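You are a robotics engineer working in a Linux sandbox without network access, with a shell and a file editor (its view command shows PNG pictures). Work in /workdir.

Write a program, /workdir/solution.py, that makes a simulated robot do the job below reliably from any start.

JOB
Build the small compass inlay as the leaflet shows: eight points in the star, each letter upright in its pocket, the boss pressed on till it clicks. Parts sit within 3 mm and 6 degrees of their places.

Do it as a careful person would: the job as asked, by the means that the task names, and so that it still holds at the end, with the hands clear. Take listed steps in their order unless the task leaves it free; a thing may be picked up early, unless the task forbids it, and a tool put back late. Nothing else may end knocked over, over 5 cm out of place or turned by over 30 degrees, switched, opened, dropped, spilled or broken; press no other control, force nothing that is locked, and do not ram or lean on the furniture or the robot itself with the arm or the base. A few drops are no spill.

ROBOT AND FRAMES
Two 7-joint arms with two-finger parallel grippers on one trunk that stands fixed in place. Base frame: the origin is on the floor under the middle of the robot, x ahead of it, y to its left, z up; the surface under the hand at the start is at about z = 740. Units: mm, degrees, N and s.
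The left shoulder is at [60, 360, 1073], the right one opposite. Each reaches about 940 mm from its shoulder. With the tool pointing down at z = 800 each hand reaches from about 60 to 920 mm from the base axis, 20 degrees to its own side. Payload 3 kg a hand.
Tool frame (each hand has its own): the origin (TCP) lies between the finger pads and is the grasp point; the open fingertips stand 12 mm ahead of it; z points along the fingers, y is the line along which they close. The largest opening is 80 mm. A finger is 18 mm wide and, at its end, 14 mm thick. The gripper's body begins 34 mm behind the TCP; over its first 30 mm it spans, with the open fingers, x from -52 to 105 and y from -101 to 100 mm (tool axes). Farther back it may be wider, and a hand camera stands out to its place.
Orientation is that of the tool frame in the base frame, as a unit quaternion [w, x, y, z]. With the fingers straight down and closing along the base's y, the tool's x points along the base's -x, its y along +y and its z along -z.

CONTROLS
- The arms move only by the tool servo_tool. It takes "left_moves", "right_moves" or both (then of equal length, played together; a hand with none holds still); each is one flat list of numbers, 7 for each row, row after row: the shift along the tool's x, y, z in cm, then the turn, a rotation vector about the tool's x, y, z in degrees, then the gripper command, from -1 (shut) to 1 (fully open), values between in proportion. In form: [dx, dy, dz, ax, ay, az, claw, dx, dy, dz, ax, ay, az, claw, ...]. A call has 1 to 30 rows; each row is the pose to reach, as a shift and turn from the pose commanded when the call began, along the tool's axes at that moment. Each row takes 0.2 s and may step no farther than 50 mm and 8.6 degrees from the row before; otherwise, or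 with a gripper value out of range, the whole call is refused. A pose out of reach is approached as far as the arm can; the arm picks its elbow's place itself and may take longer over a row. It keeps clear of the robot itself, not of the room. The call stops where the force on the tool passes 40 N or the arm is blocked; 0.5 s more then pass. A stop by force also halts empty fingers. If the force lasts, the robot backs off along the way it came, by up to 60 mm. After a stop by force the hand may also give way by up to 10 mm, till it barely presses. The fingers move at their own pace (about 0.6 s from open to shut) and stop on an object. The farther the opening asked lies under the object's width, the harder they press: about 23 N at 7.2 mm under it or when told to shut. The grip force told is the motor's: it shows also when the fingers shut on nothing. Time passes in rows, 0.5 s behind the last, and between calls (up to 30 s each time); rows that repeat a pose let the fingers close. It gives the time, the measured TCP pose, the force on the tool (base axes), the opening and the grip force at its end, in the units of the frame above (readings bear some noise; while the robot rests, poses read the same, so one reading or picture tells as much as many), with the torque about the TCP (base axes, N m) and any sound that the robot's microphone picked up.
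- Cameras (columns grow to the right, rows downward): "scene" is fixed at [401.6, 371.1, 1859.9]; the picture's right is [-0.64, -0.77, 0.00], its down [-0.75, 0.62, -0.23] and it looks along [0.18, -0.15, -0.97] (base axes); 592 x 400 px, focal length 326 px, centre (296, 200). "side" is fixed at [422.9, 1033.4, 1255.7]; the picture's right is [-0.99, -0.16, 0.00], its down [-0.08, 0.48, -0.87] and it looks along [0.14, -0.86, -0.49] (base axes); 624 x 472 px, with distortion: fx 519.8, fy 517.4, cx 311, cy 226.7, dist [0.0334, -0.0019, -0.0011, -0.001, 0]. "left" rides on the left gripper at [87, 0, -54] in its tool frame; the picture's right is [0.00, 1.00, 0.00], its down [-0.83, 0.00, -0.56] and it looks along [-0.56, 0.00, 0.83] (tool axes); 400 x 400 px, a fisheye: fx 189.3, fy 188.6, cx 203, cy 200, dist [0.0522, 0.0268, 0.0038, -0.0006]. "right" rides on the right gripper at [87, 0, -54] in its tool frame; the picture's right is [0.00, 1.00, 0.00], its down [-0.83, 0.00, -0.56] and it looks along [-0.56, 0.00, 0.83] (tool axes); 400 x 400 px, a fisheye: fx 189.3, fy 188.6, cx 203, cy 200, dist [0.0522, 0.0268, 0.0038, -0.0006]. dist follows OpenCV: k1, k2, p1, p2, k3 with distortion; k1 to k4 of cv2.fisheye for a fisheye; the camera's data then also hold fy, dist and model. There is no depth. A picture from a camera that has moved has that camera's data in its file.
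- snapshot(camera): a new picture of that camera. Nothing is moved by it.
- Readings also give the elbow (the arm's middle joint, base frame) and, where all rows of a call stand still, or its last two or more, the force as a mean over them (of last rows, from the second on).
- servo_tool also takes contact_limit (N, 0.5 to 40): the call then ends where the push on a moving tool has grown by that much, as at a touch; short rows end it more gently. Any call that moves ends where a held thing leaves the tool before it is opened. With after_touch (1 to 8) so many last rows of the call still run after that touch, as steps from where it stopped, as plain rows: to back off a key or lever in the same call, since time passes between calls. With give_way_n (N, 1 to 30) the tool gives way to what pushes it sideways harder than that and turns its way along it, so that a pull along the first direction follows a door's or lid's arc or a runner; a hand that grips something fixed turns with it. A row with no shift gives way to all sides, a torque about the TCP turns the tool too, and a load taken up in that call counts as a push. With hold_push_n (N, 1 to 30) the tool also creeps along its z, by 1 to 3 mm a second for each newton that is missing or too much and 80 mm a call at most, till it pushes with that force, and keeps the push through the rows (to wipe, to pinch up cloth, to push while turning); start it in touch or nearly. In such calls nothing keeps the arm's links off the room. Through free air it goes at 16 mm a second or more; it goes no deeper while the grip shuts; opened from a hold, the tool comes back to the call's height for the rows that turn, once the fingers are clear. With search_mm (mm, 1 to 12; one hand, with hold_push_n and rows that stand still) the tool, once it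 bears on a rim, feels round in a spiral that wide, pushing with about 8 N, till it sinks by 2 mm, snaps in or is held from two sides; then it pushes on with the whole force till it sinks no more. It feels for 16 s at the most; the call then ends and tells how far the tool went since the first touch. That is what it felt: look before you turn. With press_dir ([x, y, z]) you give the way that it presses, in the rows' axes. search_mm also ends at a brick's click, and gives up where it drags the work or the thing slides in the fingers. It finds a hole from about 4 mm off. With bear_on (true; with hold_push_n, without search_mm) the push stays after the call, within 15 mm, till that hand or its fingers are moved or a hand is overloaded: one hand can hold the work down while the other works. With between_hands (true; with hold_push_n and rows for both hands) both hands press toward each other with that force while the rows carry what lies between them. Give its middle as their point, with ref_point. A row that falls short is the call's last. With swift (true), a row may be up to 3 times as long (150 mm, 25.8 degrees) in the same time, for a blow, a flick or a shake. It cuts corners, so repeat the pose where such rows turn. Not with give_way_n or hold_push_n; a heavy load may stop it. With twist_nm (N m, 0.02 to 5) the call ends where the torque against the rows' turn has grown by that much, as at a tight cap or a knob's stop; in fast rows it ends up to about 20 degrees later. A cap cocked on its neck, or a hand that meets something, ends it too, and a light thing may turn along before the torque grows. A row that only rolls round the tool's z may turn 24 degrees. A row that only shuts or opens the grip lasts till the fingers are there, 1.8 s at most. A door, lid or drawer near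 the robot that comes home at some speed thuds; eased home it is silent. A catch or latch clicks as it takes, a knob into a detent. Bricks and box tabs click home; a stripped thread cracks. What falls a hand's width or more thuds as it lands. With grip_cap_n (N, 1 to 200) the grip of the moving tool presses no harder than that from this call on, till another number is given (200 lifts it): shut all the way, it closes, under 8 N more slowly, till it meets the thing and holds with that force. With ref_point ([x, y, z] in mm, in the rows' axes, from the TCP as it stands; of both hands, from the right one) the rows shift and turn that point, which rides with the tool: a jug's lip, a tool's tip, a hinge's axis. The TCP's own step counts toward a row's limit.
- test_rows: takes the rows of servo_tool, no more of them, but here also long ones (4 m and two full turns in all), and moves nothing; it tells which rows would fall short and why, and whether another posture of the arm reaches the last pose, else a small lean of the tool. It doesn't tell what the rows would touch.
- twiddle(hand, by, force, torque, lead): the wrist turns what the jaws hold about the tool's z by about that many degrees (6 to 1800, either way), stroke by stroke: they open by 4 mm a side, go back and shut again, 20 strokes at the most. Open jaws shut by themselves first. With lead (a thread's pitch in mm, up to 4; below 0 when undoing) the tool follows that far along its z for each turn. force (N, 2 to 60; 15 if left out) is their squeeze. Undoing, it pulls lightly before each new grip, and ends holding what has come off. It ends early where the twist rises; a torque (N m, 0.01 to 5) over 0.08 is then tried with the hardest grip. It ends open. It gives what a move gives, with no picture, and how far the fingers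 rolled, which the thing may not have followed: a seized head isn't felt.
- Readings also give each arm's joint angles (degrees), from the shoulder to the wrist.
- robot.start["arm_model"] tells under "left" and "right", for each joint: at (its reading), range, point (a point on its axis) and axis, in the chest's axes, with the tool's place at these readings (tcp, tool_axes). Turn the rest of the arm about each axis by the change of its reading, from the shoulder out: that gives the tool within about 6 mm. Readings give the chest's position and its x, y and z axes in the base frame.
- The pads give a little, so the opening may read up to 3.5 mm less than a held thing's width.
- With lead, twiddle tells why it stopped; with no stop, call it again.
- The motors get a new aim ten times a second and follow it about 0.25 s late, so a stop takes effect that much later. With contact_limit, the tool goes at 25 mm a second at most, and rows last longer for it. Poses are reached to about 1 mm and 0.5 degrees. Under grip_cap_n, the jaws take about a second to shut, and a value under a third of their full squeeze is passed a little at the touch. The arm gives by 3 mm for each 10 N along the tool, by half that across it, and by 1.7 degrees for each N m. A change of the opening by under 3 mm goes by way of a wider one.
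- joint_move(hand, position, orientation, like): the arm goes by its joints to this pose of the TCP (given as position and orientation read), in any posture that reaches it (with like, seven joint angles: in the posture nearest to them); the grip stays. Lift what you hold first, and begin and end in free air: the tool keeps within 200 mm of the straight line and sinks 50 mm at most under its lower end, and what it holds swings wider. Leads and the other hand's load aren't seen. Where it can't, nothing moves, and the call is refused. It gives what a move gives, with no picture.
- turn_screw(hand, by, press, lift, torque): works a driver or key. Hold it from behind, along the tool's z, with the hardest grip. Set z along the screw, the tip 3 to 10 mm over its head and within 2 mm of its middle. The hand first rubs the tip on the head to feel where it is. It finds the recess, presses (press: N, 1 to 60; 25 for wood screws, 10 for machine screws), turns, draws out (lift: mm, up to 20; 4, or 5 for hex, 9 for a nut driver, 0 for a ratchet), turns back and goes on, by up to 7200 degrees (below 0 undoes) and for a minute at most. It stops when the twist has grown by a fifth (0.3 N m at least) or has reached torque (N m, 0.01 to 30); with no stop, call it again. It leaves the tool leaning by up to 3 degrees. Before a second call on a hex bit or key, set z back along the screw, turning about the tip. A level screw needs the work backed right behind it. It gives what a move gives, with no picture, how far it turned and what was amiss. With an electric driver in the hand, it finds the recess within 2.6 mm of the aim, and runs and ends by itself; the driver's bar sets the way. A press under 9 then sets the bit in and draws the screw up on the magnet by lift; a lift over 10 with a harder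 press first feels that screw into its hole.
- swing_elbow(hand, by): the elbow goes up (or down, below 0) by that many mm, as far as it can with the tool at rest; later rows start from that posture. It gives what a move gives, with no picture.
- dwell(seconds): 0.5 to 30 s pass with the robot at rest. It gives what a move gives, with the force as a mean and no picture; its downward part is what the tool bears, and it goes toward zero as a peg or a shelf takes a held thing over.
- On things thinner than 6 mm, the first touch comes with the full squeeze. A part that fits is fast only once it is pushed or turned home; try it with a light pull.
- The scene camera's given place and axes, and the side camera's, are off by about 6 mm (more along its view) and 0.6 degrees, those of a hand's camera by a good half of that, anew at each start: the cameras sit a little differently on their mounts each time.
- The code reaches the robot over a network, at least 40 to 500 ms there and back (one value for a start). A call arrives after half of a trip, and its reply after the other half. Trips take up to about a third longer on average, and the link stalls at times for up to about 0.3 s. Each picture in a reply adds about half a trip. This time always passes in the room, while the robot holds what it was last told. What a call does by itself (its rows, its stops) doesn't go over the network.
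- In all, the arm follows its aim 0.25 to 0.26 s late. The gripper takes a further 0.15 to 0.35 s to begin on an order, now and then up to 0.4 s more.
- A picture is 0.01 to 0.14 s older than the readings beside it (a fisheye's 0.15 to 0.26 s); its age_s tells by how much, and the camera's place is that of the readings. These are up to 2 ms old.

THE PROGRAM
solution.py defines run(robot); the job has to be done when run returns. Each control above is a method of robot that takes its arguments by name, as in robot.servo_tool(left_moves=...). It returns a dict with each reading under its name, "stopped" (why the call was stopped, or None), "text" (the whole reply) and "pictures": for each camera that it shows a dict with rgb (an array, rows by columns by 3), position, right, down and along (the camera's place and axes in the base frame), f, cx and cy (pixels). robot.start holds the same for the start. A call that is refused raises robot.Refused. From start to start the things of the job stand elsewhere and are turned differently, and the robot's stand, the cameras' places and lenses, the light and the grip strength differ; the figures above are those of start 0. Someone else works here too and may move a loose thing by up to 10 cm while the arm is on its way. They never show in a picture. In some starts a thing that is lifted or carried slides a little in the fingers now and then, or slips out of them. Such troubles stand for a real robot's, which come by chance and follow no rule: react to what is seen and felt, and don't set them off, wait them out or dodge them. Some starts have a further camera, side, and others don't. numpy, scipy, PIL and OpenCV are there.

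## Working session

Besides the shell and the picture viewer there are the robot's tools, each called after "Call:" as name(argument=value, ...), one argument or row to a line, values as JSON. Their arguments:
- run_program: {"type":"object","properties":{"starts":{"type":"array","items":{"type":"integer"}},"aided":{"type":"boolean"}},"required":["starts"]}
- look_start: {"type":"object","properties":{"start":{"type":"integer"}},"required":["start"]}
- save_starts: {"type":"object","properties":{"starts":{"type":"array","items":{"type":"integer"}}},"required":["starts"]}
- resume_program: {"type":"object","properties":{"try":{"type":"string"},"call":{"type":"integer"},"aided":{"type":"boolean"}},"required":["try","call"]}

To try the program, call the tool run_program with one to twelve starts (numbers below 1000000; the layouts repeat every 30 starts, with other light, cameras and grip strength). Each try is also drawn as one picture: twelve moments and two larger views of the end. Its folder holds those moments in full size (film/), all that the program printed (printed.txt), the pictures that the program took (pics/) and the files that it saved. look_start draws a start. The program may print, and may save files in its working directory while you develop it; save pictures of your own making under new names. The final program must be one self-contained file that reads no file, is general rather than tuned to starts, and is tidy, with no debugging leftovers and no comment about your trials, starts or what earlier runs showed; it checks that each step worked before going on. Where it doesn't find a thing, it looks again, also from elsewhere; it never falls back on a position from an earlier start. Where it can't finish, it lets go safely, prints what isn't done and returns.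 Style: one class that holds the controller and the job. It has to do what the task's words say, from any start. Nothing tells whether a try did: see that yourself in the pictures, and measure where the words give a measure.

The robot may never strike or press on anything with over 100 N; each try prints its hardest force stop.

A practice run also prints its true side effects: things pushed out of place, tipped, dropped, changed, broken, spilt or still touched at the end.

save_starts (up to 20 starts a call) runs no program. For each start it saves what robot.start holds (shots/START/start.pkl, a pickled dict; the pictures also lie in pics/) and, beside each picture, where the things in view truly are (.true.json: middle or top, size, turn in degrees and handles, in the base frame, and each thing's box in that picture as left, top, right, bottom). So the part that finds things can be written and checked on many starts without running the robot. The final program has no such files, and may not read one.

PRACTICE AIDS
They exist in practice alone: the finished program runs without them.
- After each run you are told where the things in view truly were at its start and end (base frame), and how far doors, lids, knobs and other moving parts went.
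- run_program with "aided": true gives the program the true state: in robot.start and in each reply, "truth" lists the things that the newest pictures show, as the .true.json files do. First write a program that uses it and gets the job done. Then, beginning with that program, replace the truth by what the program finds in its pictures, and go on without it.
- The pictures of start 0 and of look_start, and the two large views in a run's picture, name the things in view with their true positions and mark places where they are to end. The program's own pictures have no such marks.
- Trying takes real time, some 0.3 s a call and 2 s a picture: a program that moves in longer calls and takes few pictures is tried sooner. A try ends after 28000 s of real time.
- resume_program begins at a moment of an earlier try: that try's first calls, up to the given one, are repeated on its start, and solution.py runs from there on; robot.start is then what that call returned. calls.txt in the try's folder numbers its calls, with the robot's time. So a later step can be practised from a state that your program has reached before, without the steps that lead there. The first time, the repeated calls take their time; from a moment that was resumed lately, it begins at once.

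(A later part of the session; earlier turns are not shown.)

```bash
cd /workdir; sed -n 1,520p solution.py
```

```text
"""Builds the compass inlay: cream points, orange points, letters, then the boss.

Lengths are in mm, angles in degrees and forces in N; a pose is a 4 x 4 matrix in the base frame.
"""
import collections
import contextlib
import functools
import heapq
import itertools
from types import SimpleNamespace

import cv2
import numpy as np
from scipy.ndimage import gaussian_filter1d
from scipy.optimize import least_squares
from scipy.spatial.transform import Rotation

HANDS = ("left", "right")
SIDE = {"left": 1.0, "right": -1.0}
OTHER = {"left": "right", "right": "left"}
UP = np.array([0.0, 0.0, 1.0])
DOWN = np.diag([-1.0, 1.0, -1.0])


def turn(axis, degrees):
    return Rotation.from_euler(axis, degrees, degrees=True).as_matrix()


def rotation(vector):
    return Rotation.from_rotvec(vector, degrees=True).as_matrix()


def rotvec(matrix):
    return Rotation.from_matrix(matrix[:3, :3]).as_rotvec(degrees=True)


def wrap(degrees, period=360.0):
    return (degrees + period / 2) % period - period / 2


def frame(position, axes=np.eye(3)):
    pose = np.eye(4)
    pose[:3, :3], pose[:3, 3] = axes, position
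    return pose


def level(position, yaw):
    return frame(position, turn("z", yaw))


def tool(position, yaw=0.0, lean=0.0):
    """Tool pose, fingers down; at yaw 0 the camera is on the robot's side, and a lean raises it."""
    return frame(position, turn("z", yaw) @ turn("y", lean) @ DOWN)


def shifted(pose, by):
    return frame(pose[:3, 3] + by, pose[:3, :3])


def at_height(pose, z):
    return shifted(pose, (z - pose[2, 3]) * UP)


def carry(pose, points):
    return points @ pose[:3, :3].T + pose[:3, 3]


def yaw_of(pose):
    return np.degrees(np.arctan2(-pose[0, 1], pose[1, 1]))


def levelled(pose):
    return level(pose[:3, 3], yaw_of(pose))


def tilt_of(pose):
    return np.degrees(np.arccos(np.clip(abs(pose[2, 2]), 0, 1)))


def heading(degrees):
    return np.array([np.cos(np.radians(degrees)), np.sin(np.radians(degrees)), 0.0])


def azimuth(vector):
    return np.degrees(np.arctan2(vector[1], vector[0]))


def apart(first, second):
    """The level distance between two poses."""
    return norm(first[:2, 3] - second[:2, 3])


def within(points, poses, radius):
    """Whether points lie within a level distance of any of these poses."""
    return np.any([norm(points[..., :2] - pose[:2, 3], axis=-1) < radius for pose in poses], axis=0)


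inv = np.linalg.inv
norm = np.linalg.norm


Place = collections.namedtuple("Place", "name kind pose")
Grip = collections.namedtuple("Grip", "hand yaw lean depth")

# Arm, hand and camera.
UPPER_ARM, FOREARM, FOREARM_BEND, WRIST_OFFSET, HAND_LENGTH = 326.6, 392.8, 12.1, 88.0, 207.0
LONGEST_SPAN, WIDEST_ROLL = 716.0, 152.0
REST_JOINTS = [0, -35, 0, 159, 0, 56, 0]
CAMERA_PLACE = np.array([86.6, 0.0, -53.8])
FINGERTIP, NOMINAL_TABLE = 12.3, 740.0
GAMMA, PLAN_STEP, SOFTNESS = 1.75, 2.0, 1.2
TONES = np.array([[1, 0, 0.1], [-1, 1, 0.1], [0, -1, 0.1]])

# The kit. A part's frame lies in its top face, y towards a point's tip or a letter's head.
# The panel's frame lies in its top face, y towards north.
PANEL_HEIGHT, RECESS, PEG_TOP = 25.0, 10.0, 19.0
STAR_TIP, STAR_NOTCH, POINT_RADIUS, POCKET_RADIUS = 103.45, 56.05, 51.8, 130.0
LEAFLET_WIDTH, LEAFLET_HEIGHT, LEAFLET_SLOPE = 420.0, 265.0, 54.0
POINTS, LETTERS = ("cream", "orange"), ("N", "E", "S", "W")
KINDS = POINTS + LETTERS + ("boss",)
PERIOD = dict.fromkeys(KINDS, 360) | {"N": 180, "S": 180, "boss": 1}
THICKNESS, DOME, BOSS_BORE = dict.fromkeys(KINDS, 20.0) | {"boss": 14.0}, 6.0, 8.0
SQUARE = np.array([[1.0, 1.0], [-1.0, 1.0], [-1.0, -1.0], [1.0, -1.0]])
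KITE = np.array([[0.0, 49.8], [-20.7, 0.0], [-5.0, -37.9], [5.0, -37.9], [20.7, 0.0]])


def circle(radius, count, phase=0.0):
    angles = np.radians(phase + 360.0 * np.arange(count) / count)
    return np.column_stack([np.cos(angles), np.sin(angles)]) * np.reshape(radius, (-1, 1))


OUTLINE = ({"panel": circle(173.2, 8, 22.5), "peg": circle(7.5, 8), "boss": circle(18.8, 32)}
           | dict.fromkeys(POINTS, KITE) | dict.fromkeys(LETTERS, 15.85 * SQUARE))
TILE_BEVEL, STROKE_WIDTH, STROKE_HEIGHT = 1.5, 3.6, 0.7
STROKES = {
    "N": [[(-6.5, -9), (-6.5, 9), (6.5, -9), (6.5, 9)]],
    "E": [[(6.5, 9), (-6.5, 9), (-6.5, -9), (6.5, -9)], [(-6.5, 0), (4, 0)]],
    "S": [[(6.5, 6.3), (3.8, 9), (-3.8, 9), (-6.5, 6.3), (-6.5, 2.7), (-3.8, 0), (3.8, 0), (6.5, -2.7), (6.5, -6.3),
           (3.8, -9), (-3.8, -9), (-6.5, -6.3)]],
    "W": [[(-8.3, 9), (-4.3, -9), (0, 4.5), (4.3, -9), (8.3, 9)]],
}
# Colours relative to the table: the ground, and the letter or a point's right half.
COLOURS = {
    "cream": ((1.87, 1.67, 1.39), (0.53, 0.4, 0.31)),
    "orange": ((1.65, 0.97, 0.41), (0.94, 0.4, 0.28)),
    "N": ((1.07, 0.42, 0.3), (2.05, 1.85, 1.62)),
    "E": ((1.02, 0.92, 0.79), (2.05, 1.85, 1.62)),
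    "S": ((0.4, 0.34, 0.28), (2.05, 1.85, 1.62)),
    "W": ((1.88, 1.7, 1.42), (0.55, 0.42, 0.31)),
    "boss": ((1.11, 0.74, 0.17), (1.11, 0.74, 0.17)),
}


def lift(points, z):
    return np.insert(points, 2, z, axis=-1)


def corners(kind):
    return np.vstack([lift(OUTLINE[kind], 0.0), lift(OUTLINE[kind], -THICKNESS[kind]), DOME * UP * (kind == "boss")])


def upper_face(kind, pose):
    """A level frame in whichever of a part's two flat faces is uppermost."""
    return levelled(pose if pose[2, 2] > 0 else pose @ frame(-THICKNESS[kind] * UP, turn("y", 180)))


def resting_poses(kind):
    """The ways in which a part can lie with its middle above the origin: face up, face down and on each side."""
    outline = OUTLINE[kind][:2] if kind == "boss" else OUTLINE[kind]
    for axes in [np.eye(3), turn("y", 180)] + [turn("x", 90) @ turn("z", -np.degrees(np.arctan2(y, x)))
                                               for x, y in np.roll(outline, -1, axis=0) - outline]:
        points = corners(kind) @ axes.T
        yield frame(-np.r_[points[:, :2].mean(axis=0), points[:, 2].min()], axes)


def box(xs, ys, zs):
    return np.array(list(itertools.product(xs, ys, zs)), float)


PANEL_SOLIDS = (np.vstack([lift(OUTLINE["panel"], z) for z in (0, -PANEL_HEIGHT)]),
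                box((-17, 17), (160, 189), (-PANEL_HEIGHT, -10)))


def grid(half, step):
    """Points of a square grid, as picture rows (y downwards) and columns."""
    ticks = np.arange(-round(half / step), round(half / step) + 1) * step
    return np.stack(np.meshgrid(ticks, -ticks), axis=-1)


def outside(polygon, points):
    """How far points lie outside a convex, counter-clockwise polygon (negative inside)."""
    sides = np.roll(polygon, -1, axis=0) - polygon
    normals = np.column_stack([sides[:, 1], -sides[:, 0]]) / norm(sides, axis=1)[:, None]
    return (points[..., :2] @ normals.T - np.sum(polygon * normals, axis=1)).max(axis=-1)


def bars(kind):
    """The rectangles that make up a letter."""
    for line in STROKES.get(kind, []):
        for start, end in zip(np.array(line, float), np.array(line[1:], float)):
            along = (end - start) / norm(end - start)
            half = np.array([norm(end - start) + STROKE_WIDTH, STROKE_WIDTH]) / 2
            yield (start + end) / 2 + (SQUARE * half) @ np.array([along, [-along[1], along[0]]])


def marked(kind, points):
    """Whether points of a top face bear the second colour."""
    if kind not in STROKES:
        return points[..., 0] > 0
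    return np.min([outside(bar, points) for bar in bars(kind)], axis=0) < 0


EDGE = np.dtype([(name, float, 3) for name in ("point", "along", "colour", "face", "other")] + [("sort", int)])
MARK, RIM, CONTOUR = range(3)


def line_edges(start, end, spacing, colour=(0, 0, 0), face=UP, other=UP, sort=MARK, margin=1.5):
    """Samples of a straight edge between two faces; colour is the step from its left to its right."""
    length = norm(end - start)
    count = max(1, round(length / spacing))
    margin = min(margin, length / 4)
    edges = np.zeros(count, EDGE)
    edges["along"] = (end - start) / length
    shares = (np.arange(count)[:, None] + 0.5) / count
    edges["point"] = start + edges["along"] * (margin + shares * (length - 2 * margin))
    edges["colour"] = np.divide(colour, max(norm(colour), 1e-9))
    edges["face"], edges["other"], edges["sort"] = face, other, sort
    return edges


def loop_edges(polygon, z, spacing, colour, margin=1.5, face=UP):
    points = lift(polygon, z)
    sides = zip(points, np.roll(points, -1, 0))
    return np.concatenate([line_edges(start, end, spacing, colour, face, margin=margin) for start, end in sides])


def prism_edges(outline, height, spacing):
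    top, depth = lift(outline, 0.0), height * UP
    normals = np.cross(np.roll(top, -1, 0) - top, UP)
    normals /= norm(normals, axis=1)[:, None]
    edges = []
    for a, b, normal, before in zip(top, np.roll(top, -1, 0), normals, np.roll(normals, 1, 0)):
        edges += [line_edges(a, b, spacing, other=normal, sort=RIM),
                  line_edges(a - depth, b - depth, spacing, face=-UP, other=normal, sort=RIM),
                  line_edges(a, a - depth, spacing, face=before, other=normal, sort=CONTOUR)]
    return np.concatenate(edges)


def part_edges(kind):
    edges = [prism_edges(OUTLINE[kind], THICKNESS[kind] - TILE_BEVEL * (kind in LETTERS), 2)]
    ground, second = np.array(COLOURS[kind])
    if kind in POINTS:
        seam = np.array([[0.0, -37, 0], [0.0, 42, 0]])
        edges += [line_edges(*seam, 1.5, second - ground),
                  line_edges(*seam - THICKNESS[kind] * UP, 1.5, ground - second, -UP)]
    if kind == "boss":
        edges.append(loop_edges(circle(BOSS_BORE, 32), -THICKNESS[kind], 2, -ground, face=-UP))
    for bar in bars(kind):
        sides = loop_edges(bar, STROKE_HEIGHT, 1.5, ground - second, margin=0.5)
        right = np.cross(sides["along"], UP)
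        edges.append(sides[~marked(kind, sides["point"] + 0.3 * right) & ~marked(kind, sides["point"] + 1.5 * right)])
    return np.concatenate(edges)


def panel_edges():
    star = circle(np.tile([STAR_TIP, STAR_NOTCH], 8), 16)
    pockets = [loop_edges(middle + 16.5 * SQUARE, 0, 4, (1, 0.3, 0), 3) for middle in circle(POCKET_RADIUS, 4)]
    return np.concatenate(pockets + [prism_edges(OUTLINE["panel"], PANEL_HEIGHT, 6),
                                     loop_edges(star, 0, 6, (1, 0.7, 0.3), 5),
                                     loop_edges(circle(106.95, 120), 0.2, 9, (0.6, 0.7, 0.8)),
                                     loop_edges(circle(110.45, 120), 0.2, 9, (-0.3, -0.8, -0.8)),
                                     loop_edges(circle(152.75, 120), 0.2, 9, (-1, -0.3, 0))])


EDGES = {kind: part_edges(kind) for kind in KINDS} | {"panel": panel_edges()}
TOP_EDGES = {kind: EDGES[kind][EDGES[kind]["point"][:, 2] >= 0] for kind in KINDS}


@functools.cache
def template(kind, yaw):
    """A part's top face as it looks from above, softly focused, and the mask of its inside."""
    fine = 3
    points = lift(grid(PLAN_STEP * (round(OUTLINE[kind].max() / PLAN_STEP) + 4), PLAN_STEP / fine).reshape(-1, 2), 0)
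    points = (points @ turn("z", yaw)).reshape(2 * [round(len(points) ** 0.5)] + [3])
    colours = np.array(COLOURS[kind], np.float32)[marked(kind, points).astype(int)]
    colours = cv2.GaussianBlur(colours ** GAMMA, None, SOFTNESS * fine) ** (1 / GAMMA)
    inside = outside(OUTLINE[kind], points) < -1.5
    return colours[::fine, ::fine], inside[::fine, ::fine].astype(np.float32)


# How far a fit may stray from its guess: mm along, and degrees about, the thing's x, y and z.
FREE = (20, 20, 20, 20, 20, 20)
FLAT = (20, 20, 0.05, 0.02, 0.02, 20)
LEVEL = (20, 20, 20, 0.05, 0.05, 20)
HELD = (20, 0.3, 20, 0.05, 20, 0.3)
COARSE, FINE = (12, 9, 6, 4, 3, 2, 1.5), (4, 3, 2, 1.5)

# The steps of the leaflet; each place is a part's pose in the panel's frame.
ARMS = ("north", "north-east", "east", "south-east", "south", "south-west", "west", "north-west")
STEPS = [[Place(f"{ARMS[arm]} point", kind, level(RECESS * UP, -45 * arm) @ level([0, POINT_RADIUS, 0], 0))
          for arm in range(first, 8, 2)] for first, kind in enumerate(POINTS)]
STEPS += [[Place(f"letter {kind}", kind, level(POCKET_RADIUS * heading(90 - 90 * quarter) + RECESS * UP, 0))
           for quarter, kind in enumerate(LETTERS)],
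          [Place("boss", "boss", level((RECESS + THICKNESS["boss"]) * UP, 0))]]
PLACES = [place for step in STEPS for place in step]

# Grips: the tool's yaws in a part's frame, the opening that reads when it is held, and the leans to choose from.
GRIP_YAWS = (dict.fromkeys(POINTS, (67.5, 112.5, 247.5, 292.5)) | dict.fromkeys(LETTERS, (0, 90, 180, 270))
             | {"boss": range(0, 360, 20)})
GRIP_WIDTH = dict.fromkeys(POINTS, 37.8) | dict.fromkeys(LETTERS, 31.0) | {"boss": 37.1}
LEANS, GRIP_DEPTH, FINGER_ROOM, TIP_GAP = (0, -10, 10, 20, 28, 34, 40), 12.0, 7.0, 2.5
HAND_SHELL = np.vstack([box((-42, 32), np.linspace(-101, 101, 11), (-34,)), box((-45, 45), (-101, 101), (-100,)),
                        box((70, 105), (-18, 18), (-36,))])
# How a part enters its place: how far outwards of it, how far above it it can first touch, and how far it may drop.
ENTRY = ({"cream": (-3.0, 10.0, 0.5), "orange": (2.0, 20.0, 6.5), "boss": (0.0, 9.0, -2.0)}
         | dict.fromkeys(LETTERS, (0.0, 10.0, 6.5)))
# The offset that the job allows and the one that is left alone, how far a part may roll, and the limit on vain moves.
TOLERANCE, SNUG, SCATTER, PATIENCE = 3.0, 2.3, 230.0, 20

# Views of the panel for calibration (x, y, height, yaw, lean), rounds of views of a spot (height, yaw),
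# and rounds of views of the whole table (height, yaw, xs, ys).
CALIBRATION = ((0, 70, 110, 50, 0), (-50, 0, 130, -90, 0), (-40, 50, 140, -170, 20))
SEARCHES = (((170, 0), (150, -90)), ((140, 40), (140, -60), (140, -160)))
SURVEYS = ((220, 0, (470, 630, 790), (350,)), (170, -60, (440, 620, 800), (150, 330, 510)))


def grip_pose(yaw, lean, depth):
    """Tool pose in a part's frame, with the fingers' lowest corner this deep under its top."""
    pose = tool([0, 0, 0], yaw, lean)
    pad = carry(pose, (FINGERTIP - 4) * UP)
    return shifted(pose, -np.r_[pad[:2], fingertips(pose, 0)[:, 2].min() + depth])


def fingertips(pose, opening):
    across = opening / 2 + np.array([0, 7, 14])
    return carry(pose, box((-9, 0, 9), np.r_[-across, across], FINGERTIP - np.array([0, 8, 16])))


class CompassInlay:
    """Finds the kit with the cameras, and picks, inserts and checks each part in the leaflet's order."""

    def __init__(self, robot):
        self.robot = robot
        self.reading = robot.start
        self.shoulder, self.nominal_mount, self.camera_offset = {}, {}, {}
        for hand in HANDS:
            picture, pose = robot.start["pictures"][hand], self.pose(hand)
            axes = Rotation.from_matrix(np.column_stack([picture["right"], picture["down"], picture["along"]]))
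            self.shoulder[hand] = np.add(robot.start["chest position"], robot.start["arm_model"][hand]["point"][0])
            self.nominal_mount[hand] = frame(CAMERA_PLACE, pose[:3, :3].T @ axes.as_matrix())
            self.camera_offset[hand] = picture["position"] - carry(pose, CAMERA_PLACE)
        self.mount = dict(self.nominal_mount)
        self.aim = {hand: self.pose(hand) for hand in HANDS}
        self.opening = dict.fromkeys(HANDS, 80.0)
        self.hand, self.table, self.clicked = HANDS[0], NOMINAL_TABLE, False
        self.panel = self.leaflet = self.held = None
        self.loose = []     # parts known to lie about
        self.seated = {}    # places that are filled, by name
        self.failures = []  # hands and tool poses at which an attempt has failed
        self.landings = []  # where parts were set down or got away
        self.drawn = []     # where parts lay that a finger has drawn aside
        self.album = []     # the last pictures of the panel with no part missing

    def pose(self, hand):
        w, x, y, z = self.reading[hand + "_orientation"]
        return frame(self.reading[hand + "_position"], Rotation.from_quat([x, y, z, w]).as_matrix())

    # ------------------------------------------------------------------ pictures

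    def look(self, camera):
        return self.prepare(camera, self.robot.snapshot(camera=camera)["pictures"][camera])

    def prepare(self, camera, picture):
        """A picture with its camera's pose and a mask of the pixels that show the room."""
        axes = np.column_stack([picture["right"], picture["down"], picture["along"]])
        view = dict(picture, hand=camera, rgb=picture["rgb"].astype(np.float32),
                    pose=frame(picture["position"], Rotation.from_matrix(axes).as_matrix()))
        rows, columns = np.indices(view["rgb"].shape[:2])
        view["mask"] = np.ones(rows.shape, np.uint8)
        if camera in HANDS:
            view["tool"] = shifted(view["pose"], -self.camera_offset[camera]) @ inv(self.nominal_mount[camera])
            view["pose"] = view["tool"] @ self.mount[camera]
            view["mask"][np.hypot(columns - view["cx"], rows - view["cy"]) > 1.16 * view["f"]] = 0
            body = self.project(view, carry(view["tool"], box([28], np.linspace(-300, 300, 61), [-35])))
            view["mask"][rows > np.interp(columns, *body.T)] = 0
            half = self.reading[camera + "_width"] / 2
            for side in (-1, 1):
                pad = box((-10.5, 10.5), (side * (half - 0.5), side * (half + 15)), (-11, 13))
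                root = box((-12, 12), (side * (half + 2), side * (half + 29)), (-36,))
                self.hide(view, carry(view["tool"], pad))
                self.hide(view, carry(view["tool"], np.vstack([pad[::2], root])))
        view["mask"][[0, -1]] = view["mask"][:, [0, -1]] = 0
        shown = view["rgb"][view["mask"] > 0]
        greyness = shown.min(axis=1) / (shown.max(axis=1) + 5)
        view["rgb"] /= np.median(shown[greyness >= np.percentile(greyness, 85)], axis=0) + 1
        view["light"] = view["rgb"] ** GAMMA
        return view

    @staticmethod
    def project(view, points):
        local = (points - view["pose"][:3, 3]) @ view["pose"][:3, :3]
        flat, depth = local[..., :2], local[..., 2:]
        if view.get("model") == "fisheye":
            radius = norm(flat, axis=-1, keepdims=True) + 1e-9
            angle = np.minimum(np.arctan2(radius, depth), 1.6)
            flat = flat / radius * angle * np.polyval([*view["dist"][::-1], 1], angle ** 2)
        else:
            flat = flat / np.maximum(depth, 1.0)
            if "dist" in view:
                flat = flat * (1 + view["dist"][0] * np.sum(flat ** 2, axis=-1, keepdims=True))
        return flat * (view["f"], view.get("fy", view["f"])) + (view["cx"] - 0.5, view["cy"] - 0.5)

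    def hide(self, view, points, margin=1):
        """Masks the convex thing with these corners."""
        hull = cv2.convexHull(np.round(self.project(view, points)).astype(np.int32))
        cv2.fillConvexPoly(view["mask"], hull, 0)
        cv2.polylines(view["mask"], [hull], True, 0, 2 * margin)

    def without(self, view, solids):
        """A copy of the view in which convex things, given by their corners, are masked."""
        view = dict(view, mask=view["mask"].copy())
        for points in solids:
            self.hide(view, points, 2)
        return view

    @staticmethod
    def sample(image, pixels, method=cv2.INTER_LINEAR):
        return cv2.remap(image, pixels.astype(np.float32), None, method)

    def flatten(self, view, pose, half, step):
        """The picture laid onto the x-y plane of a pose: points, colours and where they are valid."""
        points = grid(half, step) @ pose[:3, :2].T + pose[:3, 3]
        pixels = self.project(view, points)
        return points, self.sample(view["rgb"], pixels), self.sample(view["mask"], pixels, cv2.INTER_NEAREST) > 0

    # ------------------------------------------------------------------ fitting edges

    def visible_edges(self, view, edges, pose):
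        sight = carry(inv(pose), view["pose"][:3, 3]) - edges["point"]
        distance = norm(sight, axis=1)
        face, other = (np.sum(edges[name] * sight, axis=1) / distance for name in ("face", "other"))
        wide = np.minimum(face, other) * 20 * view["f"] / distance > 3
        shown = np.choose(edges["sort"], [face > 0.1, (face * other < 0) | wide, face * other < 0])
        pixels = self.project(view, carry(pose, edges["point"]))
        return edges[shown & (self.sample(view["mask"], pixels[None], cv2.INTER_NEAREST)[0] > 0)]

    def find_edges(self, view, edges, pose, reach):
        """For each edge sample, the nearby step of colour: its pixel, the edge's normal and the step's strength."""
        points = carry(pose, edges["point"])
        pixels = self.project(view, points)
        along = self.project(view, points + 0.1 * edges["along"] @ pose[:3, :3].T) - pixels
        along /= norm(along, axis=1)[:, None] + 1e-12
        normal = np.column_stack([-along[:, 1], along[:, 0]])
        offsets = np.arange(-reach - 2, reach + 2.01, 0.25)
        across = pixels[:, None] + normal[:, None] * offsets[:, None]
        profile = sum(self.sample(view["light"], across + shift * along[:, None], cv2.INTER_CUBIC)
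                      for shift in (-1, 0, 1)) / 3
        slope = 4 * gaussian_filter1d(profile, 2.0, axis=1, order=1)
        step = np.where(edges["colour"].any(axis=1)[:, None],
                        np.einsum("nkc,nc->nk", slope, edges["colour"]), norm(slope, axis=2))
        peaks = (step >= np.roll(step, 1, 1)) & (step > np.roll(step, -1, 1)) & (abs(offsets) <= reach)
        merit = np.where(peaks, np.sqrt(np.maximum(step, 0)) * np.exp(-0.5 * (offsets / reach) ** 2), 0)
        best, row = np.clip(merit.argmax(axis=1), 1, len(offsets) - 2), np.arange(len(edges))
        before, peak, after = (step[row, best + k] for k in (-1, 0, 1))
        offset = offsets[best] + 0.125 * np.clip((before - after) / np.minimum(before - 2 * peak + after, -1e-9), -1, 1)
        return pixels + normal * offset[:, None], normal, np.where(merit[row, best] > 0, peak, 0)

    def fit(self, views, edges, guess, slack, reaches, axes=None):
        """Pose of a model near the guess, and the share of its visible edges that the pictures bear out.

        The slack counts in the base frame, or in the frame in which the model's axes are given."""
        pose, support = guess, 0.0
        scaled = np.kron(np.eye(2), guess[:3, :3] if axes is None else axes) / np.reshape(slack, (6, 1))
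        stiffness = scaled.T @ scaled
        nudges = [frame(d[:3], rotation(d[3:])) for d in 0.05 * np.eye(6)]
        for reach in reaches:
            found = []
            for view in views:
                shown = self.visible_edges(view, edges, pose)
                if len(shown) >= 12:
                    found.append((view, shown["point"], *self.find_edges(view, shown, pose, reach)))
            if not found:
                return pose, 0.0
            strength = np.concatenate([entry[4] for entry in found])

            def misses(trial):
                return np.concatenate([np.sum((self.project(view, carry(trial, points)) - pixels) * normal, axis=1)
                                       for view, points, pixels, normal, _ in found])

            miss = misses(pose)
            slopes = np.column_stack([(misses(pose @ nudge) - miss) / 0.05 for nudge in nudges])
            stray = inv(guess) @ pose
            stray, change = np.r_[stray[:3, 3], rotvec(stray)], np.zeros(6)
            for scale in np.linspace(reach / 2, reach / 5, 5):
                weight = np.clip(strength / 0.15, 0, 1) / (1 + ((miss + slopes @ change) / scale) ** 2) ** 2
                weighted = slopes.T * weight
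                change = -np.linalg.solve(weighted @ slopes + stiffness, weighted @ miss + stiffness @ stray)
            pose = pose @ frame(change[:3], rotation(change[3:]))
            support = float(np.mean((abs(miss + slopes @ change) < 0.8) * np.clip(strength / 0.05, 0, 1)))
        return pose, support

    # ------------------------------------------------------------------ the panel

    def spot_panel(self, views, z):
        """The panel's rough pose from its orange ring and the four pockets in it; north is left open."""
        step = 3.0
        total = seen = 0
        for view in views:
            points, colours, valid = self.flatten(view, level([680, 50, z], 0), 500, step)
            redness = (colours[..., 0] - colours[..., 1]) / (colours[..., 0] + colours[..., 1] + 0.1)
            total, seen = total + valid * np.clip((redness - 0.24) / 0.05, -1, 1), seen + valid
        orange = (total / np.maximum(seen, 1)).astype(np.float32)
        radius = norm(grid(190, step), axis=-1)
        ring, rest = abs(radius - 131) < 18, (abs(radius - 92) < 12) | (abs(radius - 173) < 15)
        score = cv2.filter2D(orange, -1, ring / ring.sum() - rest / rest.sum(), borderType=cv2.BORDER_CONSTANT) / 2
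        middle = points.reshape(-1, 3)[score.argmax()]
        offset = points - middle
        band = (abs(norm(offset, axis=-1) - POCKET_RADIUS) < 13) * (1 - orange) * (seen > 0)
        yaw = np.degrees(np.angle(np.sum(band * np.exp(4j * np.arctan2(offset[..., 1], offset[..., 0]))))) / 4
        return level(middle, yaw), float(score.max())
```

```bash
cd /workdir; sed -n 520,1000p solution.py
```

```text
        return level(middle, yaw), float(score.max())

    def face_north(self, views, panel):
        """The panel's pose with y to the north: as it last lay, or at first to the red pocket and the brass tab."""
        def evidence(pose):
            floor, tab = (carry(pose, lift(grid(half, 2).reshape(-1, 2) + (0, y), z))
                          for half, y, z in ((9, POCKET_RADIUS, -RECESS), (10, 175, -PANEL_HEIGHT / 2)))
            score = 0.0
            for points, channel in ((floor, 1), (tab, 2)):
                pixels = [self.project(view, points)[None] for view in views]
                colours = np.vstack([self.sample(view["rgb"], p)[self.sample(view["mask"], p, cv2.INTER_NEAREST) > 0]
                                     for view, p in zip(views, pixels)])
                if len(colours):
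                    red, other = colours[:, 0], colours[:, channel]
                    score += np.median((red - other) / (red + other + 0.1))
            return score

        turns = [panel @ level([0, 0, 0], quarter) for quarter in (0, 90, 180, 270)]
        if self.album:
            return min(turns, key=lambda pose: abs(yaw_of(inv(self.album[0]["panel"]) @ pose)))
        return max(turns, key=evidence)

    def fit_mount(self, hand, views, panel):
        """Finds where the camera sits on the hand from several views of the panel; returns the misfit in pixels."""
        found = []
        for view in views:
            pose, support = self.fit([view], EDGES["panel"], panel, FREE, COARSE)
            shown = self.visible_edges(view, EDGES["panel"], pose)
            if support < 0.5:
                return panel, np.inf
            pixels, normal, strength = self.find_edges(view, shown, pose, 1.5)
            clear = strength > 0.08
            found.append((view, shown["point"][clear], pixels[clear], normal[clear]))

        def unpack(x):
            return self.nominal_mount[hand] @ frame(x[:3], rotation(x[3:6])), panel @ level([x[6], x[7], 0], x[8])

        def misses(x):
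            mount, pose = unpack(x)
            return np.concatenate([
                np.sum((self.project(dict(view, pose=view["tool"] @ mount), carry(pose, points)) - pixels) * normal, 1)
                for view, points, pixels, normal in found])

        best = least_squares(misses, np.zeros(9), loss="soft_l1", f_scale=0.3)
        self.mount[hand], panel = unpack(best.x)
        return panel, float(np.percentile(abs(best.fun), 80))

    # ------------------------------------------------------------------ the parts

    def plan_view(self, view, pose, half):
        """The flattened picture, as softly focused as the templates are."""
        points, colours, valid = self.flatten(view, pose, half, PLAN_STEP)
        own_blur = min(norm((view["pose"] - pose)[:3, 3]) / view["f"] / PLAN_STEP, 0.9)
        colours = cv2.GaussianBlur(colours ** GAMMA, None, np.sqrt(SOFTNESS ** 2 - own_blur ** 2)) ** (1 / GAMMA)
        return points, colours, valid.astype(np.float32)

    @staticmethod
    def mismatch(colours, valid, kind, yaw):
        """For each spot of a plan view, how unlike a part's top face at this yaw it is, and how much of it shows."""
        pattern, inside = template(kind, yaw)
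        bare = valid * (colours[..., 0] < 1.08 * colours[..., 2]) * (colours[..., 1] > 0.55)
        if kind == "boss":
            colours = colours * (norm(pattern[0, 0]) / (norm(colours, axis=2, keepdims=True) + 0.01)) ** 0.95

        def correlate(image, kernel):
            return np.abs(cv2.matchTemplate(image, kernel, cv2.TM_CCORR)) + 1e-2

        energy = np.sum(pattern ** 2, axis=2) * inside
        common = correlate(colours * valid[..., None], pattern * inside[..., None])
        power, own = correlate(np.sum(colours ** 2, axis=2) * valid, inside), correlate(valid, energy)
        spread = np.sum(np.var(pattern[inside > 0], axis=0)) * inside.sum() / energy.sum()
        unlike = 1 - common ** 2 / (power * own) + 0.02 * np.log(common / own) ** 2
        return unlike / max(spread, 0.04) + correlate(bare, inside) / inside.sum(), own / energy.sum()

    def unlikeness(self, view, kind, pose):
        """The mismatch between a picture and a part's top face at this pose; None if too little of it shows.

        It counts the more where a letter other than the one meant would match better."""
        _, colours, valid = self.plan_view(view, pose, PLAN_STEP * (len(template(kind, 0)[1]) // 2))
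        unlike, shown = (value.item() for value in self.mismatch(colours, valid, kind, 0))
        rivals = itertools.product(LETTERS, range(0, 360, 90)) if kind in LETTERS else ()
        best = min((self.mismatch(colours, valid, *rival)[0].item() for rival in rivals), default=unlike)
        return unlike + 3 * (unlike - best) if shown > 0.5 else None

    def shows(self, view, points):
        """The share of these points that a picture shows."""
        return self.sample(view["mask"], self.project(view, points)[None], cv2.INTER_NEAREST).mean()

    def sighting(self, views, kind, guess, slack, reaches=FINE, edges=EDGES):
        """The part that fits best near a guess, with the doubt that it is there."""
        pose, support = self.fit(views, edges[kind], guess, slack, reaches)
        if pose[2, 2] > 0.5:
            values = [self.unlikeness(view, kind, pose) for view in views]
        else:
            values = [0.75 * (1 - support) for view in views if self.shows(view, carry(pose, corners(kind))) > 0.7]
        doubt = min((value for value in values if value is not None), default=2) + 1 - support + (support < 0.55)
        return SimpleNamespace(kind=kind, pose=pose, support=support, doubt=doubt, views=views)

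    def matches(self, view, kind, middle, half, allowed):
        """The level poses round a point at which a picture looks most like a part's top face."""
        border, yaws = len(template(kind, 0)[1]) // 2, range(0, PERIOD[kind], 12)
        points, colours, valid = self.plan_view(view, level(middle, 0), half + border * PLAN_STEP)
        points = points[border:-border, border:-border]
        faults = np.array([unlike + np.maximum(3 * (0.9 - shown), 0)
                           for unlike, shown in (self.mismatch(colours, valid, kind, yaw) for yaw in yaws)])
        best, poses = np.where(allowed(points), faults.min(axis=0), 1), []
        while len(poses) < 10 and best.min() < 0.9:
            spot = np.unravel_index(best.argmin(), best.shape)
            poses.append(level(points[spot], yaws[faults.argmin(axis=0)[spot]]))
            best[norm(points - points[spot], axis=-1) < 16] = 1
        return poses

    def sightings(self, view, kind):
        """Parts of this kind, not yet known, that a picture shows lying face up on the table."""
        camera, top = view["pose"][:3, 3], self.table + THICKNESS[kind]

        def allowed(points):
            background = camera + (points - camera) * (camera[2] - self.table) / (camera[2] - top)
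            return self.unclaimed(points) & (self.panel_gap(points) > 10) & (self.leaflet_gap(background) > 15)

        guesses = self.matches(view, kind, [*view["tool"][:2, 3], top], 300, allowed)
        found = [self.sighting([view], kind, guess, FLAT) for guess in guesses]
        return [part for part in found if part.doubt < 0.7 and allowed(part.pose[:3, 3])]

    def lacking(self, kind):
        """How many parts of this kind are neither in place nor known to lie about."""
        count = sum(place.kind == kind and place.name not in self.seated for place in PLACES)
        return count - sum(part.kind == kind for part in self.loose + [self.held] if part)

    def incomplete(self):
        return any(map(self.lacking, KINDS))

    def on_table(self, part):
        return abs(part.pose[2, 3] - THICKNESS[part.kind] - self.table) < 0.5 and tilt_of(part.pose) < 0.5

    def lies_in(self, part, place, limit):
        offset = inv(self.panel @ place.pose) @ part.pose
        return (part.kind == place.kind and norm(offset[:2, 3]) < limit and abs(offset[2, 3]) < limit + 0.5
                and abs(wrap(yaw_of(offset), PERIOD[part.kind])) < 1.6 * limit)

    def unclaimed(self, points):
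        """Whether the upper face of a part not yet known could be at these points."""
        claims = [(upper_face(part.kind, part.pose), 16 + 9 * self.on_table(part)) for part in self.loose]
        claims += [(self.panel @ place.pose, 10) for place in self.seated.values()]
        clear = [norm(points - pose[:3, 3], axis=-1) > radius for pose, radius in claims]
        in_reach = within(points, map(frame, self.shoulder.values()), 950)
        return np.all([in_reach, self.leaflet_gap(points) > 15, *clear], axis=0)

    def adopt(self, found):
        for part in sorted(found, key=lambda part: part.doubt):
            if self.lacking(part.kind) > 0 and self.unclaimed(upper_face(part.kind, part.pose)[:3, 3]):
                self.loose.append(part)

    def forget_gone(self, views):
        """Strikes from the list the parts on the table that near pictures no longer show."""
        def gone(part):
            near = [self.unlikeness(view, part.kind, part.pose)
                    for view in views if apart(view["pose"], part.pose) < 200]
            return min((unlike for unlike in near if unlike is not None), default=0) > 0.9

        self.loose = [part for part in self.loose if not (self.on_table(part) and gone(part))]

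    def take_stock(self, views):
        """Adds missing parts that lie face up on the table."""
        self.adopt([part for view, kind in itertools.product(views, filter(self.lacking, KINDS))
                    for part in self.sightings(view, kind)])

    # ------------------------------------------------------------------ fallen parts

    def changes(self, before, view):
        """For each pixel of a second picture from the same stance, from -1 if it is as before to 1 if it is not."""
        marks = [self.project(shot, carry(shot["panel"], PANEL_SOLIDS[0])) for shot in (before, view)]
        warped = cv2.warpAffine(before["rgb"], cv2.estimateAffine2D(*marks)[0], view["mask"].shape[::-1])
        old, new = (np.log(cv2.GaussianBlur(colours, None, 1.0) + 0.1) @ TONES for colours in (warped, view["rgb"]))
        kernel = np.ones((3, 3))
        difference = np.maximum(new - cv2.dilate(old, kernel), cv2.erode(old, kernel) - new).max(axis=2)
        return np.clip(difference / 0.025 - 2, -1, 1)

    def oddness(self, view, kind):
        """For each pixel, from -1 if it shows no fallen part of this kind to 1 if it may; 0 where that can't be told.

        On the grey table a part shows by its warm colour, on the panel only by a change."""
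        red, _, blue = COLOURS[kind][0]
        colours = np.log(view["rgb"] + 0.02)
        warmth = np.clip((colours[..., 0] - colours[..., 2] - max(0.14, 0.3 * np.log(red / blue))) / 0.05, -1, 1)
        table = self.without(view, [carry(self.panel, solid) for solid in PANEL_SOLIDS])["mask"]
        free = self.without(view, [carry(part.pose, corners(part.kind)) for part in self.loose])["mask"]
        odd = np.where(table, np.minimum(warmth, view.get("change", 1)), view.get("change", 0))
        return (free * odd).astype(np.float32)

    def cover(self, views, kind, pose):
        """The sum of the oddness within a part's silhouettes."""
        total = 0.0
        for view in views:
            hull = cv2.convexHull(self.project(view, carry(pose, corners(kind))).astype(np.float32))
            inside = cv2.fillConvexPoly(np.zeros_like(view["mask"]), np.round(16 * hull).astype(np.int32), 1, shift=4)
            total += cv2.mean(view["odd"], inside)[0] * cv2.countNonZero(inside)
        return total

    def explain(self, views, kind, lump):
        """The part, lying whichever way, whose edges and silhouette best account for a lump of odd points."""
        def merit(part):
            count = sum(len(self.visible_edges(view, EDGES[kind], part.pose)) for view in views)
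            return (part.support - 0.5) * count + self.cover(views, kind, part.pose) / 5

        def best(guesses, slack):
            return max((self.sighting(views, kind, guess, slack, COARSE[1:]) for guess in guesses), key=merit)

        middle = lump.mean(axis=0)
        floors = np.unique(np.round(lump[:, 2] - self.headroom(lump, self.obstacles(frame(middle)), 0), 3))
        spots = [level([*middle[:2], floor], yaw) for floor in floors for yaw in range(0, 360, 15)]
        guesses = [guess for rest in resting_poses(kind)
                   for guess in heapq.nlargest(4, spots @ rest, key=lambda pose: self.cover(views, kind, pose))]
        guesses += [shifted(guess, by) for guess in guesses for by in lift(circle(8, 4), 0)]
        guesses += [pose for view, floor in itertools.product(views, floors)
                    for pose in self.matches(view, kind, [*middle[:2], floor + THICKNESS[kind]], 30, self.unclaimed)]
        flat, aslant = best(guesses, FLAT), best(guesses, FREE)
        return aslant if merit(aslant) > merit(flat) + 0.15 * abs(merit(flat)) else flat

    def find_fallen(self, views, near):
        """Adds missing parts that lie near a pose where they may have fallen, on the table or on the panel."""
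        points = carry(level([*near[:2, 3], self.table + 12], 0), lift(grid(SCATTER, PLAN_STEP), 0))
        points[self.panel_gap(points) < 0] += PANEL_HEIGHT * UP
        allowed = self.unclaimed(points) & (self.leaflet_gap(points) > 25)
        allowed &= within(points, [self.panel] + self.landings, SCATTER)
        found = []
        for kind in filter(self.lacking, KINDS):
            views = [dict(view, odd=self.oddness(view, kind)) for view in views]
            votes = np.array([self.sample(view["odd"], self.project(view, points)) for view in views])
            odd = allowed & (votes.sum(axis=0) > 0.6 * np.maximum(abs(votes).sum(axis=0), 1))
            odd = cv2.morphologyEx(odd.astype(np.uint8), cv2.MORPH_OPEN, np.ones((5, 5)))
            count, labels = cv2.connectedComponents(odd)
            lumps = [points[labels == label] for label in range(1, count)]
            found += [self.explain(views, kind, lump) for lump in lumps if 300 < len(lump) * PLAN_STEP ** 2 < 7000]
        self.adopt([part for part in found if part.doubt < 0.65 and self.grounded(part)])

    def grounded(self, part):
        """Whether a part rests on something, rather than floating in the air or lying under the table's top."""
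        points = carry(part.pose, corners(part.kind))
        return points[:, 2].min() > self.table - 6 and self.headroom(points, self.obstacles(part.pose), 12.0).min() < 8

    # ------------------------------------------------------------------ the leaflet

    def spot_leaflet(self, views):
        """The pose of the leaflet's lower edge, y pointing behind it: a long white border with bare table before it."""
        step, total, seen = 4.0, 0, 0
        for view in views:
            points, colours, valid = self.flatten(view, level([850, 50, self.table], 0), 600, step)
            red, blue = np.log(colours[..., 0] + 0.01), np.log(colours[..., 2] + 0.01)
            cues = np.dstack([np.clip(blue / 0.3, -2, 2), np.clip(2 - abs(red - blue) / 0.06, -1, 1)])
            total, seen = total + valid[..., None] * cues, seen + valid[..., None]
        cues, best = (total / np.maximum(seen, 1)).astype(np.float32), (-np.inf, None)
        for yaw in range(-140, -38, 2):
            x, y = np.moveaxis(grid(260, step) @ turn("z", yaw)[:2, :2], -1, 0)
            past = abs(x) - LEAFLET_WIDTH / 2
            border, behind, before, beside = (zone / zone.sum() for zone in (
                (past < 0) & (abs(y - 6) < 6), (past < 0) & (abs(y - 20) < 20), (past < 0) & (abs(y + 14) < 10),
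                (abs(past - 25) < 20) & (abs(y - 8) < 8)))
            kernel = np.dstack([border - before, before + 0.5 * beside - behind])
            score = cv2.matchTemplate(cues, kernel.astype(np.float32), cv2.TM_CCORR)
            middle = points[tuple(np.add(np.unravel_index(score.argmax(), score.shape), len(x) // 2))]
            best = max(best, (score.max(), level(middle, yaw)), key=lambda entry: entry[0])
        return best

    # ------------------------------------------------------------------ moving

    def posture(self, hand, pose):
        """At a tool pose: the span from shoulder to wrist, the last joint's roll and the wrist's bend."""
        along, back = pose[:3, 2], -pose[:3, 0]
        wrist = flange = pose[:3, 3] - HAND_LENGTH * along - self.shoulder[hand]
        for _ in range(4):
            span = norm(wrist)
            cosine = (FOREARM ** 2 + span ** 2 - UPPER_ARM ** 2) / (2 * FOREARM * span)
            slope = np.degrees(np.arcsin(wrist[2] / span) - np.arccos(np.clip(cosine, -1, 1))) - FOREARM_BEND
            forearm, _, upper_side = (turn("z", azimuth(wrist)) @ turn("y", min(-slope, 78))).T
            offset = forearm - (forearm @ along) * along
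            offset /= norm(offset)
            wrist = flange - WRIST_OFFSET * offset
        roll = np.degrees(np.arctan2(np.cross(back, offset) @ along, back @ offset))
        return norm(wrist), wrap(SIDE[hand] * roll + 45) - 45, -np.degrees(np.arcsin(upper_side @ along))

    def wound_yaw(self, hand, pose):
        """The tool's yaw, counted so that a change of it never passes the last joint's stop."""
        middle = self.bearing(hand, pose) - 45 * SIDE[hand]
        return middle + wrap(yaw_of(pose) - middle)

    def between(self, hand, start, goal, step):
        yaws = [self.wound_yaw(hand, pose) for pose in (start, goal)]
        first, last = (turn("z", -yaw) @ pose[:3, :3] for yaw, pose in zip(yaws, (start, goal)))
        lean, shift = rotvec(last @ first.T), goal[:3, 3] - start[:3, 3]
        count = int(np.ceil(max(norm(shift) / step, np.hypot(yaws[1] - yaws[0], norm(lean)) / 7.5, 1)))
        spin = yaws[1] - yaws[0]
        return [frame(start[:3, 3] + t * shift, turn("z", yaws[0] + t * spin) @ rotation(t * lean) @ first)
                for t in np.arange(1, count + 1) / count]

    def move(self, hand, *goals, step=45.0, rest=0, opening=None, **options):
        """Moves through the goals and tells whether the tool got there; raises if a held part gets away."""
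        if opening is not None:
            self.opening[hand] = opening
        path = [self.aim[hand]]
        for goal in goals:
            path += self.between(hand, path[-1], goal, step)
        path = path[1:] + path[-1:] * rest
        while path:
            start = self.aim[hand]
            size = 30 if all(norm(rotvec(inv(start) @ pose)) < 165 for pose in path[:30]) else 21
            leg, path = path[:size], path[size:]
            rows = [float(value) for row in inv(start) @ np.array(leg)
                    for value in (*row[:3, 3] / 10, *rotvec(row), self.opening[hand] / 40 - 1)]
            self.reading = self.robot.servo_tool(**{hand + "_moves": rows}, **options)
            now = self.pose(hand)
            miss, twist = now[:3, 3] - leg[-1][:3, 3], rotvec(now @ inv(leg[-1]))
            arrived = not self.reading["stopped"] and norm(miss) < 8 and norm(twist) < 2.5
            trust = 0.3 if apart(start, now) < 60 else 0.8
            self.aim[hand] = now
            if arrived and "hold_push_n" not in options:
                self.aim[hand] = frame(leg[-1][:3, 3] + trust * miss, rotation(0.3 * twist) @ leg[-1][:3, :3])
            self.clicked |= "snap" in (self.reading.get("heard") or "")
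            if self.held and hand == self.hand and self.reading[hand + "_width"] < GRIP_WIDTH[self.held.kind] - 8:
                kind, self.held = self.held.kind, None
                self.landings.append(now)
                raise RuntimeError(f"the {kind} part left the fingers")
            if not arrived:
                return False
        return True

    def fail(self, hand, pose, why):
        """Gives up the present attempt; later plans shy away from this pose."""
        self.failures.append((hand, pose))
        raise RuntimeError(why)

    def settle(self, hand, goal):
        for _ in range(3):
            if not self.move(hand, goal, step=15, rest=1):
                self.fail(hand, goal, "the hand was held up")
            if norm((self.pose(hand) - goal)[:3, 3]) < 0.8:
                break

    def touch(self, hand, goal, force=3.0, step=1.5):
        """Creeps towards the goal and tells whether something stopped the tool."""
        self.move(hand, goal, step=step, contact_limit=force)
        return bool(self.reading["stopped"])

    def approach(self, hand, goal):
        if self.touch(hand, goal, 4.0, 3.0):
            self.fail(hand, goal, "the hand met something on its way down")
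        self.settle(hand, goal)

    def push(self, hand, force, way=(0, 0, 0), **options):
        down, step = self.aim[hand][:3, :3].T @ -UP, max(norm(way) / 25, 1)
        self.move(hand, shifted(self.aim[hand], way), step=step, rest=3,
                  hold_push_n=force, press_dir=down.tolist(), **options)

    def distance(self, hand, pose):
        return norm(pose[:2, 3] - self.shoulder[hand][:2])

    def bearing(self, hand, pose):
        return azimuth(pose[:3, 3] - self.shoulder[hand])

    def inwards(self, hand, pose, distance):
        """The pose drawn this far towards the hand's shoulder."""
        return shifted(pose, -distance * heading(self.bearing(hand, pose)))

    def travel(self, hand, goal, opening=None):
        """Takes a hand to the goal, with the other one parked; where the arm binds, it starts afresh from its rest."""
        if hand != self.hand:
            self.park(self.hand)
        self.hand = hand
        if not self.route(hand, goal, opening) or self.wound_up(hand):
            self.park(hand)
            if not self.route(hand, goal, opening):
                self.fail(hand, goal, "the hand did not get through")

    def wound_up(self, hand):
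        """Whether the shoulder has turned round towards its stop, as it may when the elbow passes over it."""
        swing, pitch = self.reading[hand + "_joint angles"][:2]
        return abs(swing) > (110 if pitch < 0 else 160)

    def raised(self, pose):
        """The pose at a height at which the fingers and what they hold pass over everything."""
        return at_height(pose, max(pose[2, 3], self.table + 80 + 25 * bool(self.held and self.held.askew)))

    def route(self, hand, goal, opening):
        """Goes to the goal above all parts, drawing back where the arm would overreach or graze the leaflet."""
        start, end = self.raised(self.aim[hand]), self.raised(goal)

        def way(backs):
            return [start, self.inwards(hand, start, backs[0]), self.inwards(hand, end, backs[1]), end]

        def trouble(backs):
            poses = [pose for pair in itertools.pairwise(way(backs)) for pose in self.between(hand, *pair, 40)]
            span = max(self.posture(hand, pose)[0] for pose in poses)
            return max(span - LONGEST_SPAN + 4, 0) + self.crowding(*poses) + sum(backs) / 100

        backs = (0, 0) if trouble((0, 0)) == 0 else min(itertools.product((0, 50, 120), repeat=2), key=trouble)
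        legs = itertools.pairwise([self.aim[hand], *way(backs), goal])
        stops = [pose for before, pose in legs if not np.allclose(before, pose)]
        return self.move(hand, *stops, step=25 if self.held else 45, rest=4, opening=opening)

    def park(self, hand):
        """Takes the hand up, back and aside; going there by the joints also brings back the arm's usual posture."""
        now, rest = self.aim[hand], tool([380, 480 * SIDE[hand], self.table + 280])
        back = self.inwards(hand, now, max(self.distance(hand, now) - 560, 0))
        self.move(hand, self.raised(now), at_height(back, rest[2, 3]))
        if self.pose(hand)[2, 3] < rest[2, 3] - 60:
            raise RuntimeError(f"the {hand} hand does not come up")
        try:
            self.reading = self.robot.joint_move(hand=hand, position=rest[:3, 3].tolist(), orientation=[0, 0, 1, 0],
                                                 like=REST_JOINTS)
            self.aim[hand] = self.pose(hand)
        except self.robot.Refused:
            self.move(hand, rest)

    def overlook(self, hand, spot, height, yaw=0.0, lean=0.0):
        """A picture from above a pose, or from as near to it as is easy; the yaw counts from the arm's direction."""
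        pose = tool([*spot[:2, 3], self.table + height], self.bearing(hand, spot) + yaw * SIDE[hand], lean)
        pose = self.inwards(hand, pose, self.distance(hand, spot) - np.clip(self.distance(hand, spot), 340, 760))
        pose = self.inwards(hand, pose, 1.7 * self.crowding(pose))
        self.travel(hand, pose, None if self.held else 80)
        return self.look(hand)

    def hand_for(self, pose):
        """The hand at work, unless it is empty and the other one is much nearer."""
        nearest = min(HANDS, key=lambda hand: self.distance(hand, pose) - 100 * (hand == self.hand))
        return self.hand if self.held else nearest

    # ------------------------------------------------------------------ planning

    def panel_gap(self, points):
        return outside(OUTLINE["panel"], carry(inv(self.panel), points))

    def leaflet_gap(self, points):
        """How far each point is from the leaflet and the space behind it."""
        x, y, z = np.moveaxis(carry(inv(self.leaflet), points), -1, 0)
        before = z * np.cos(np.radians(LEAFLET_SLOPE)) - y * np.sin(np.radians(LEAFLET_SLOPE))
        return np.max([before, abs(x) - LEAFLET_WIDTH / 2, z - LEAFLET_HEIGHT], axis=0)

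    def crowding(self, *poses):
        """By how much the hand comes too near the leaflet at these tool poses."""
        if self.leaflet is None:
            return 0.0
        return max(25 - min(self.leaflet_gap(carry(pose, HAND_SHELL)).min() for pose in poses), 0)

    def obstacles(self, spot, without=None):
        """Outline, inverse level pose and top height of each thing on the table near a pose."""
        things = [(part.kind, part.pose) for part in self.loose if part is not without]
        things += [(place.kind, self.panel @ place.pose) for place in self.seated.values()]
        near = [(kind, pose, carry(pose, corners(kind))[:, 2].max())
                for kind, pose in things if apart(pose, spot) < 190]
        near += [("panel", self.panel, self.panel[2, 3]), ("peg", self.panel, self.panel[2, 3] + PEG_TOP)]
        return [(OUTLINE[kind], inv(levelled(pose)), top) for kind, pose, top in near]

    def headroom(self, points, obstacles, margin):
        """How far each of these points can sink before it meets something."""
        ground = np.full(len(points), self.table)
        for outline, inverse, top in obstacles:
            ground = np.where(outside(outline, carry(inverse, points)) < margin, np.maximum(ground, top), ground)
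        return points[:, 2] - ground

    def strain(self, hand, pose):
        """How unwelcome a tool pose is: near the arm's limits or the leaflet, or like one that has failed."""
        span, roll, bend = self.posture(hand, pose)
        if span > LONGEST_SPAN or abs(roll + 45) > WIDEST_ROLL:
            return np.inf
        failed = sum(other == hand and apart(pose, bad) < 45 and norm(rotvec(inv(bad) @ pose)) < 15
                     for other, bad in self.failures)
        return ((max(span - 695, 0, 270 - span) / 11) ** 2 + max(abs(roll + 45) - 110, 0) / 30 + max(12 - bend, 0) / 5
                + failed + self.crowding(pose) / 2)

    def grips(self, kind, pose, drop, without=None):
        """Cost and greatest depth of each grip (hand, yaw, lean) on a part at a pose, or this far above it."""
        face, obstacles, ways = upper_face(kind, pose), self.obstacles(pose, without), {}
        for hand, yaw, lean in itertools.product(HANDS, GRIP_YAWS[kind], LEANS):
            on_top = face @ grip_pose(yaw, lean, 0)
            cost = self.strain(hand, shifted(on_top, -GRIP_DEPTH * UP)) + (lean / 25) ** 2
            if cost < np.inf:
                tips = fingertips(on_top, GRIP_WIDTH[kind] + FINGER_ROOM * (1 + (drop < 0)))
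                depth = min(self.headroom(tips, obstacles, 2.0).min() + drop, GRIP_DEPTH)
                shell = self.headroom(carry(on_top, HAND_SHELL), obstacles, 8.0).min() - depth + max(drop, 0)
                ways[hand, yaw, lean] = (cost + max(4 - shell, 0) / 2, depth)
        return ways
```

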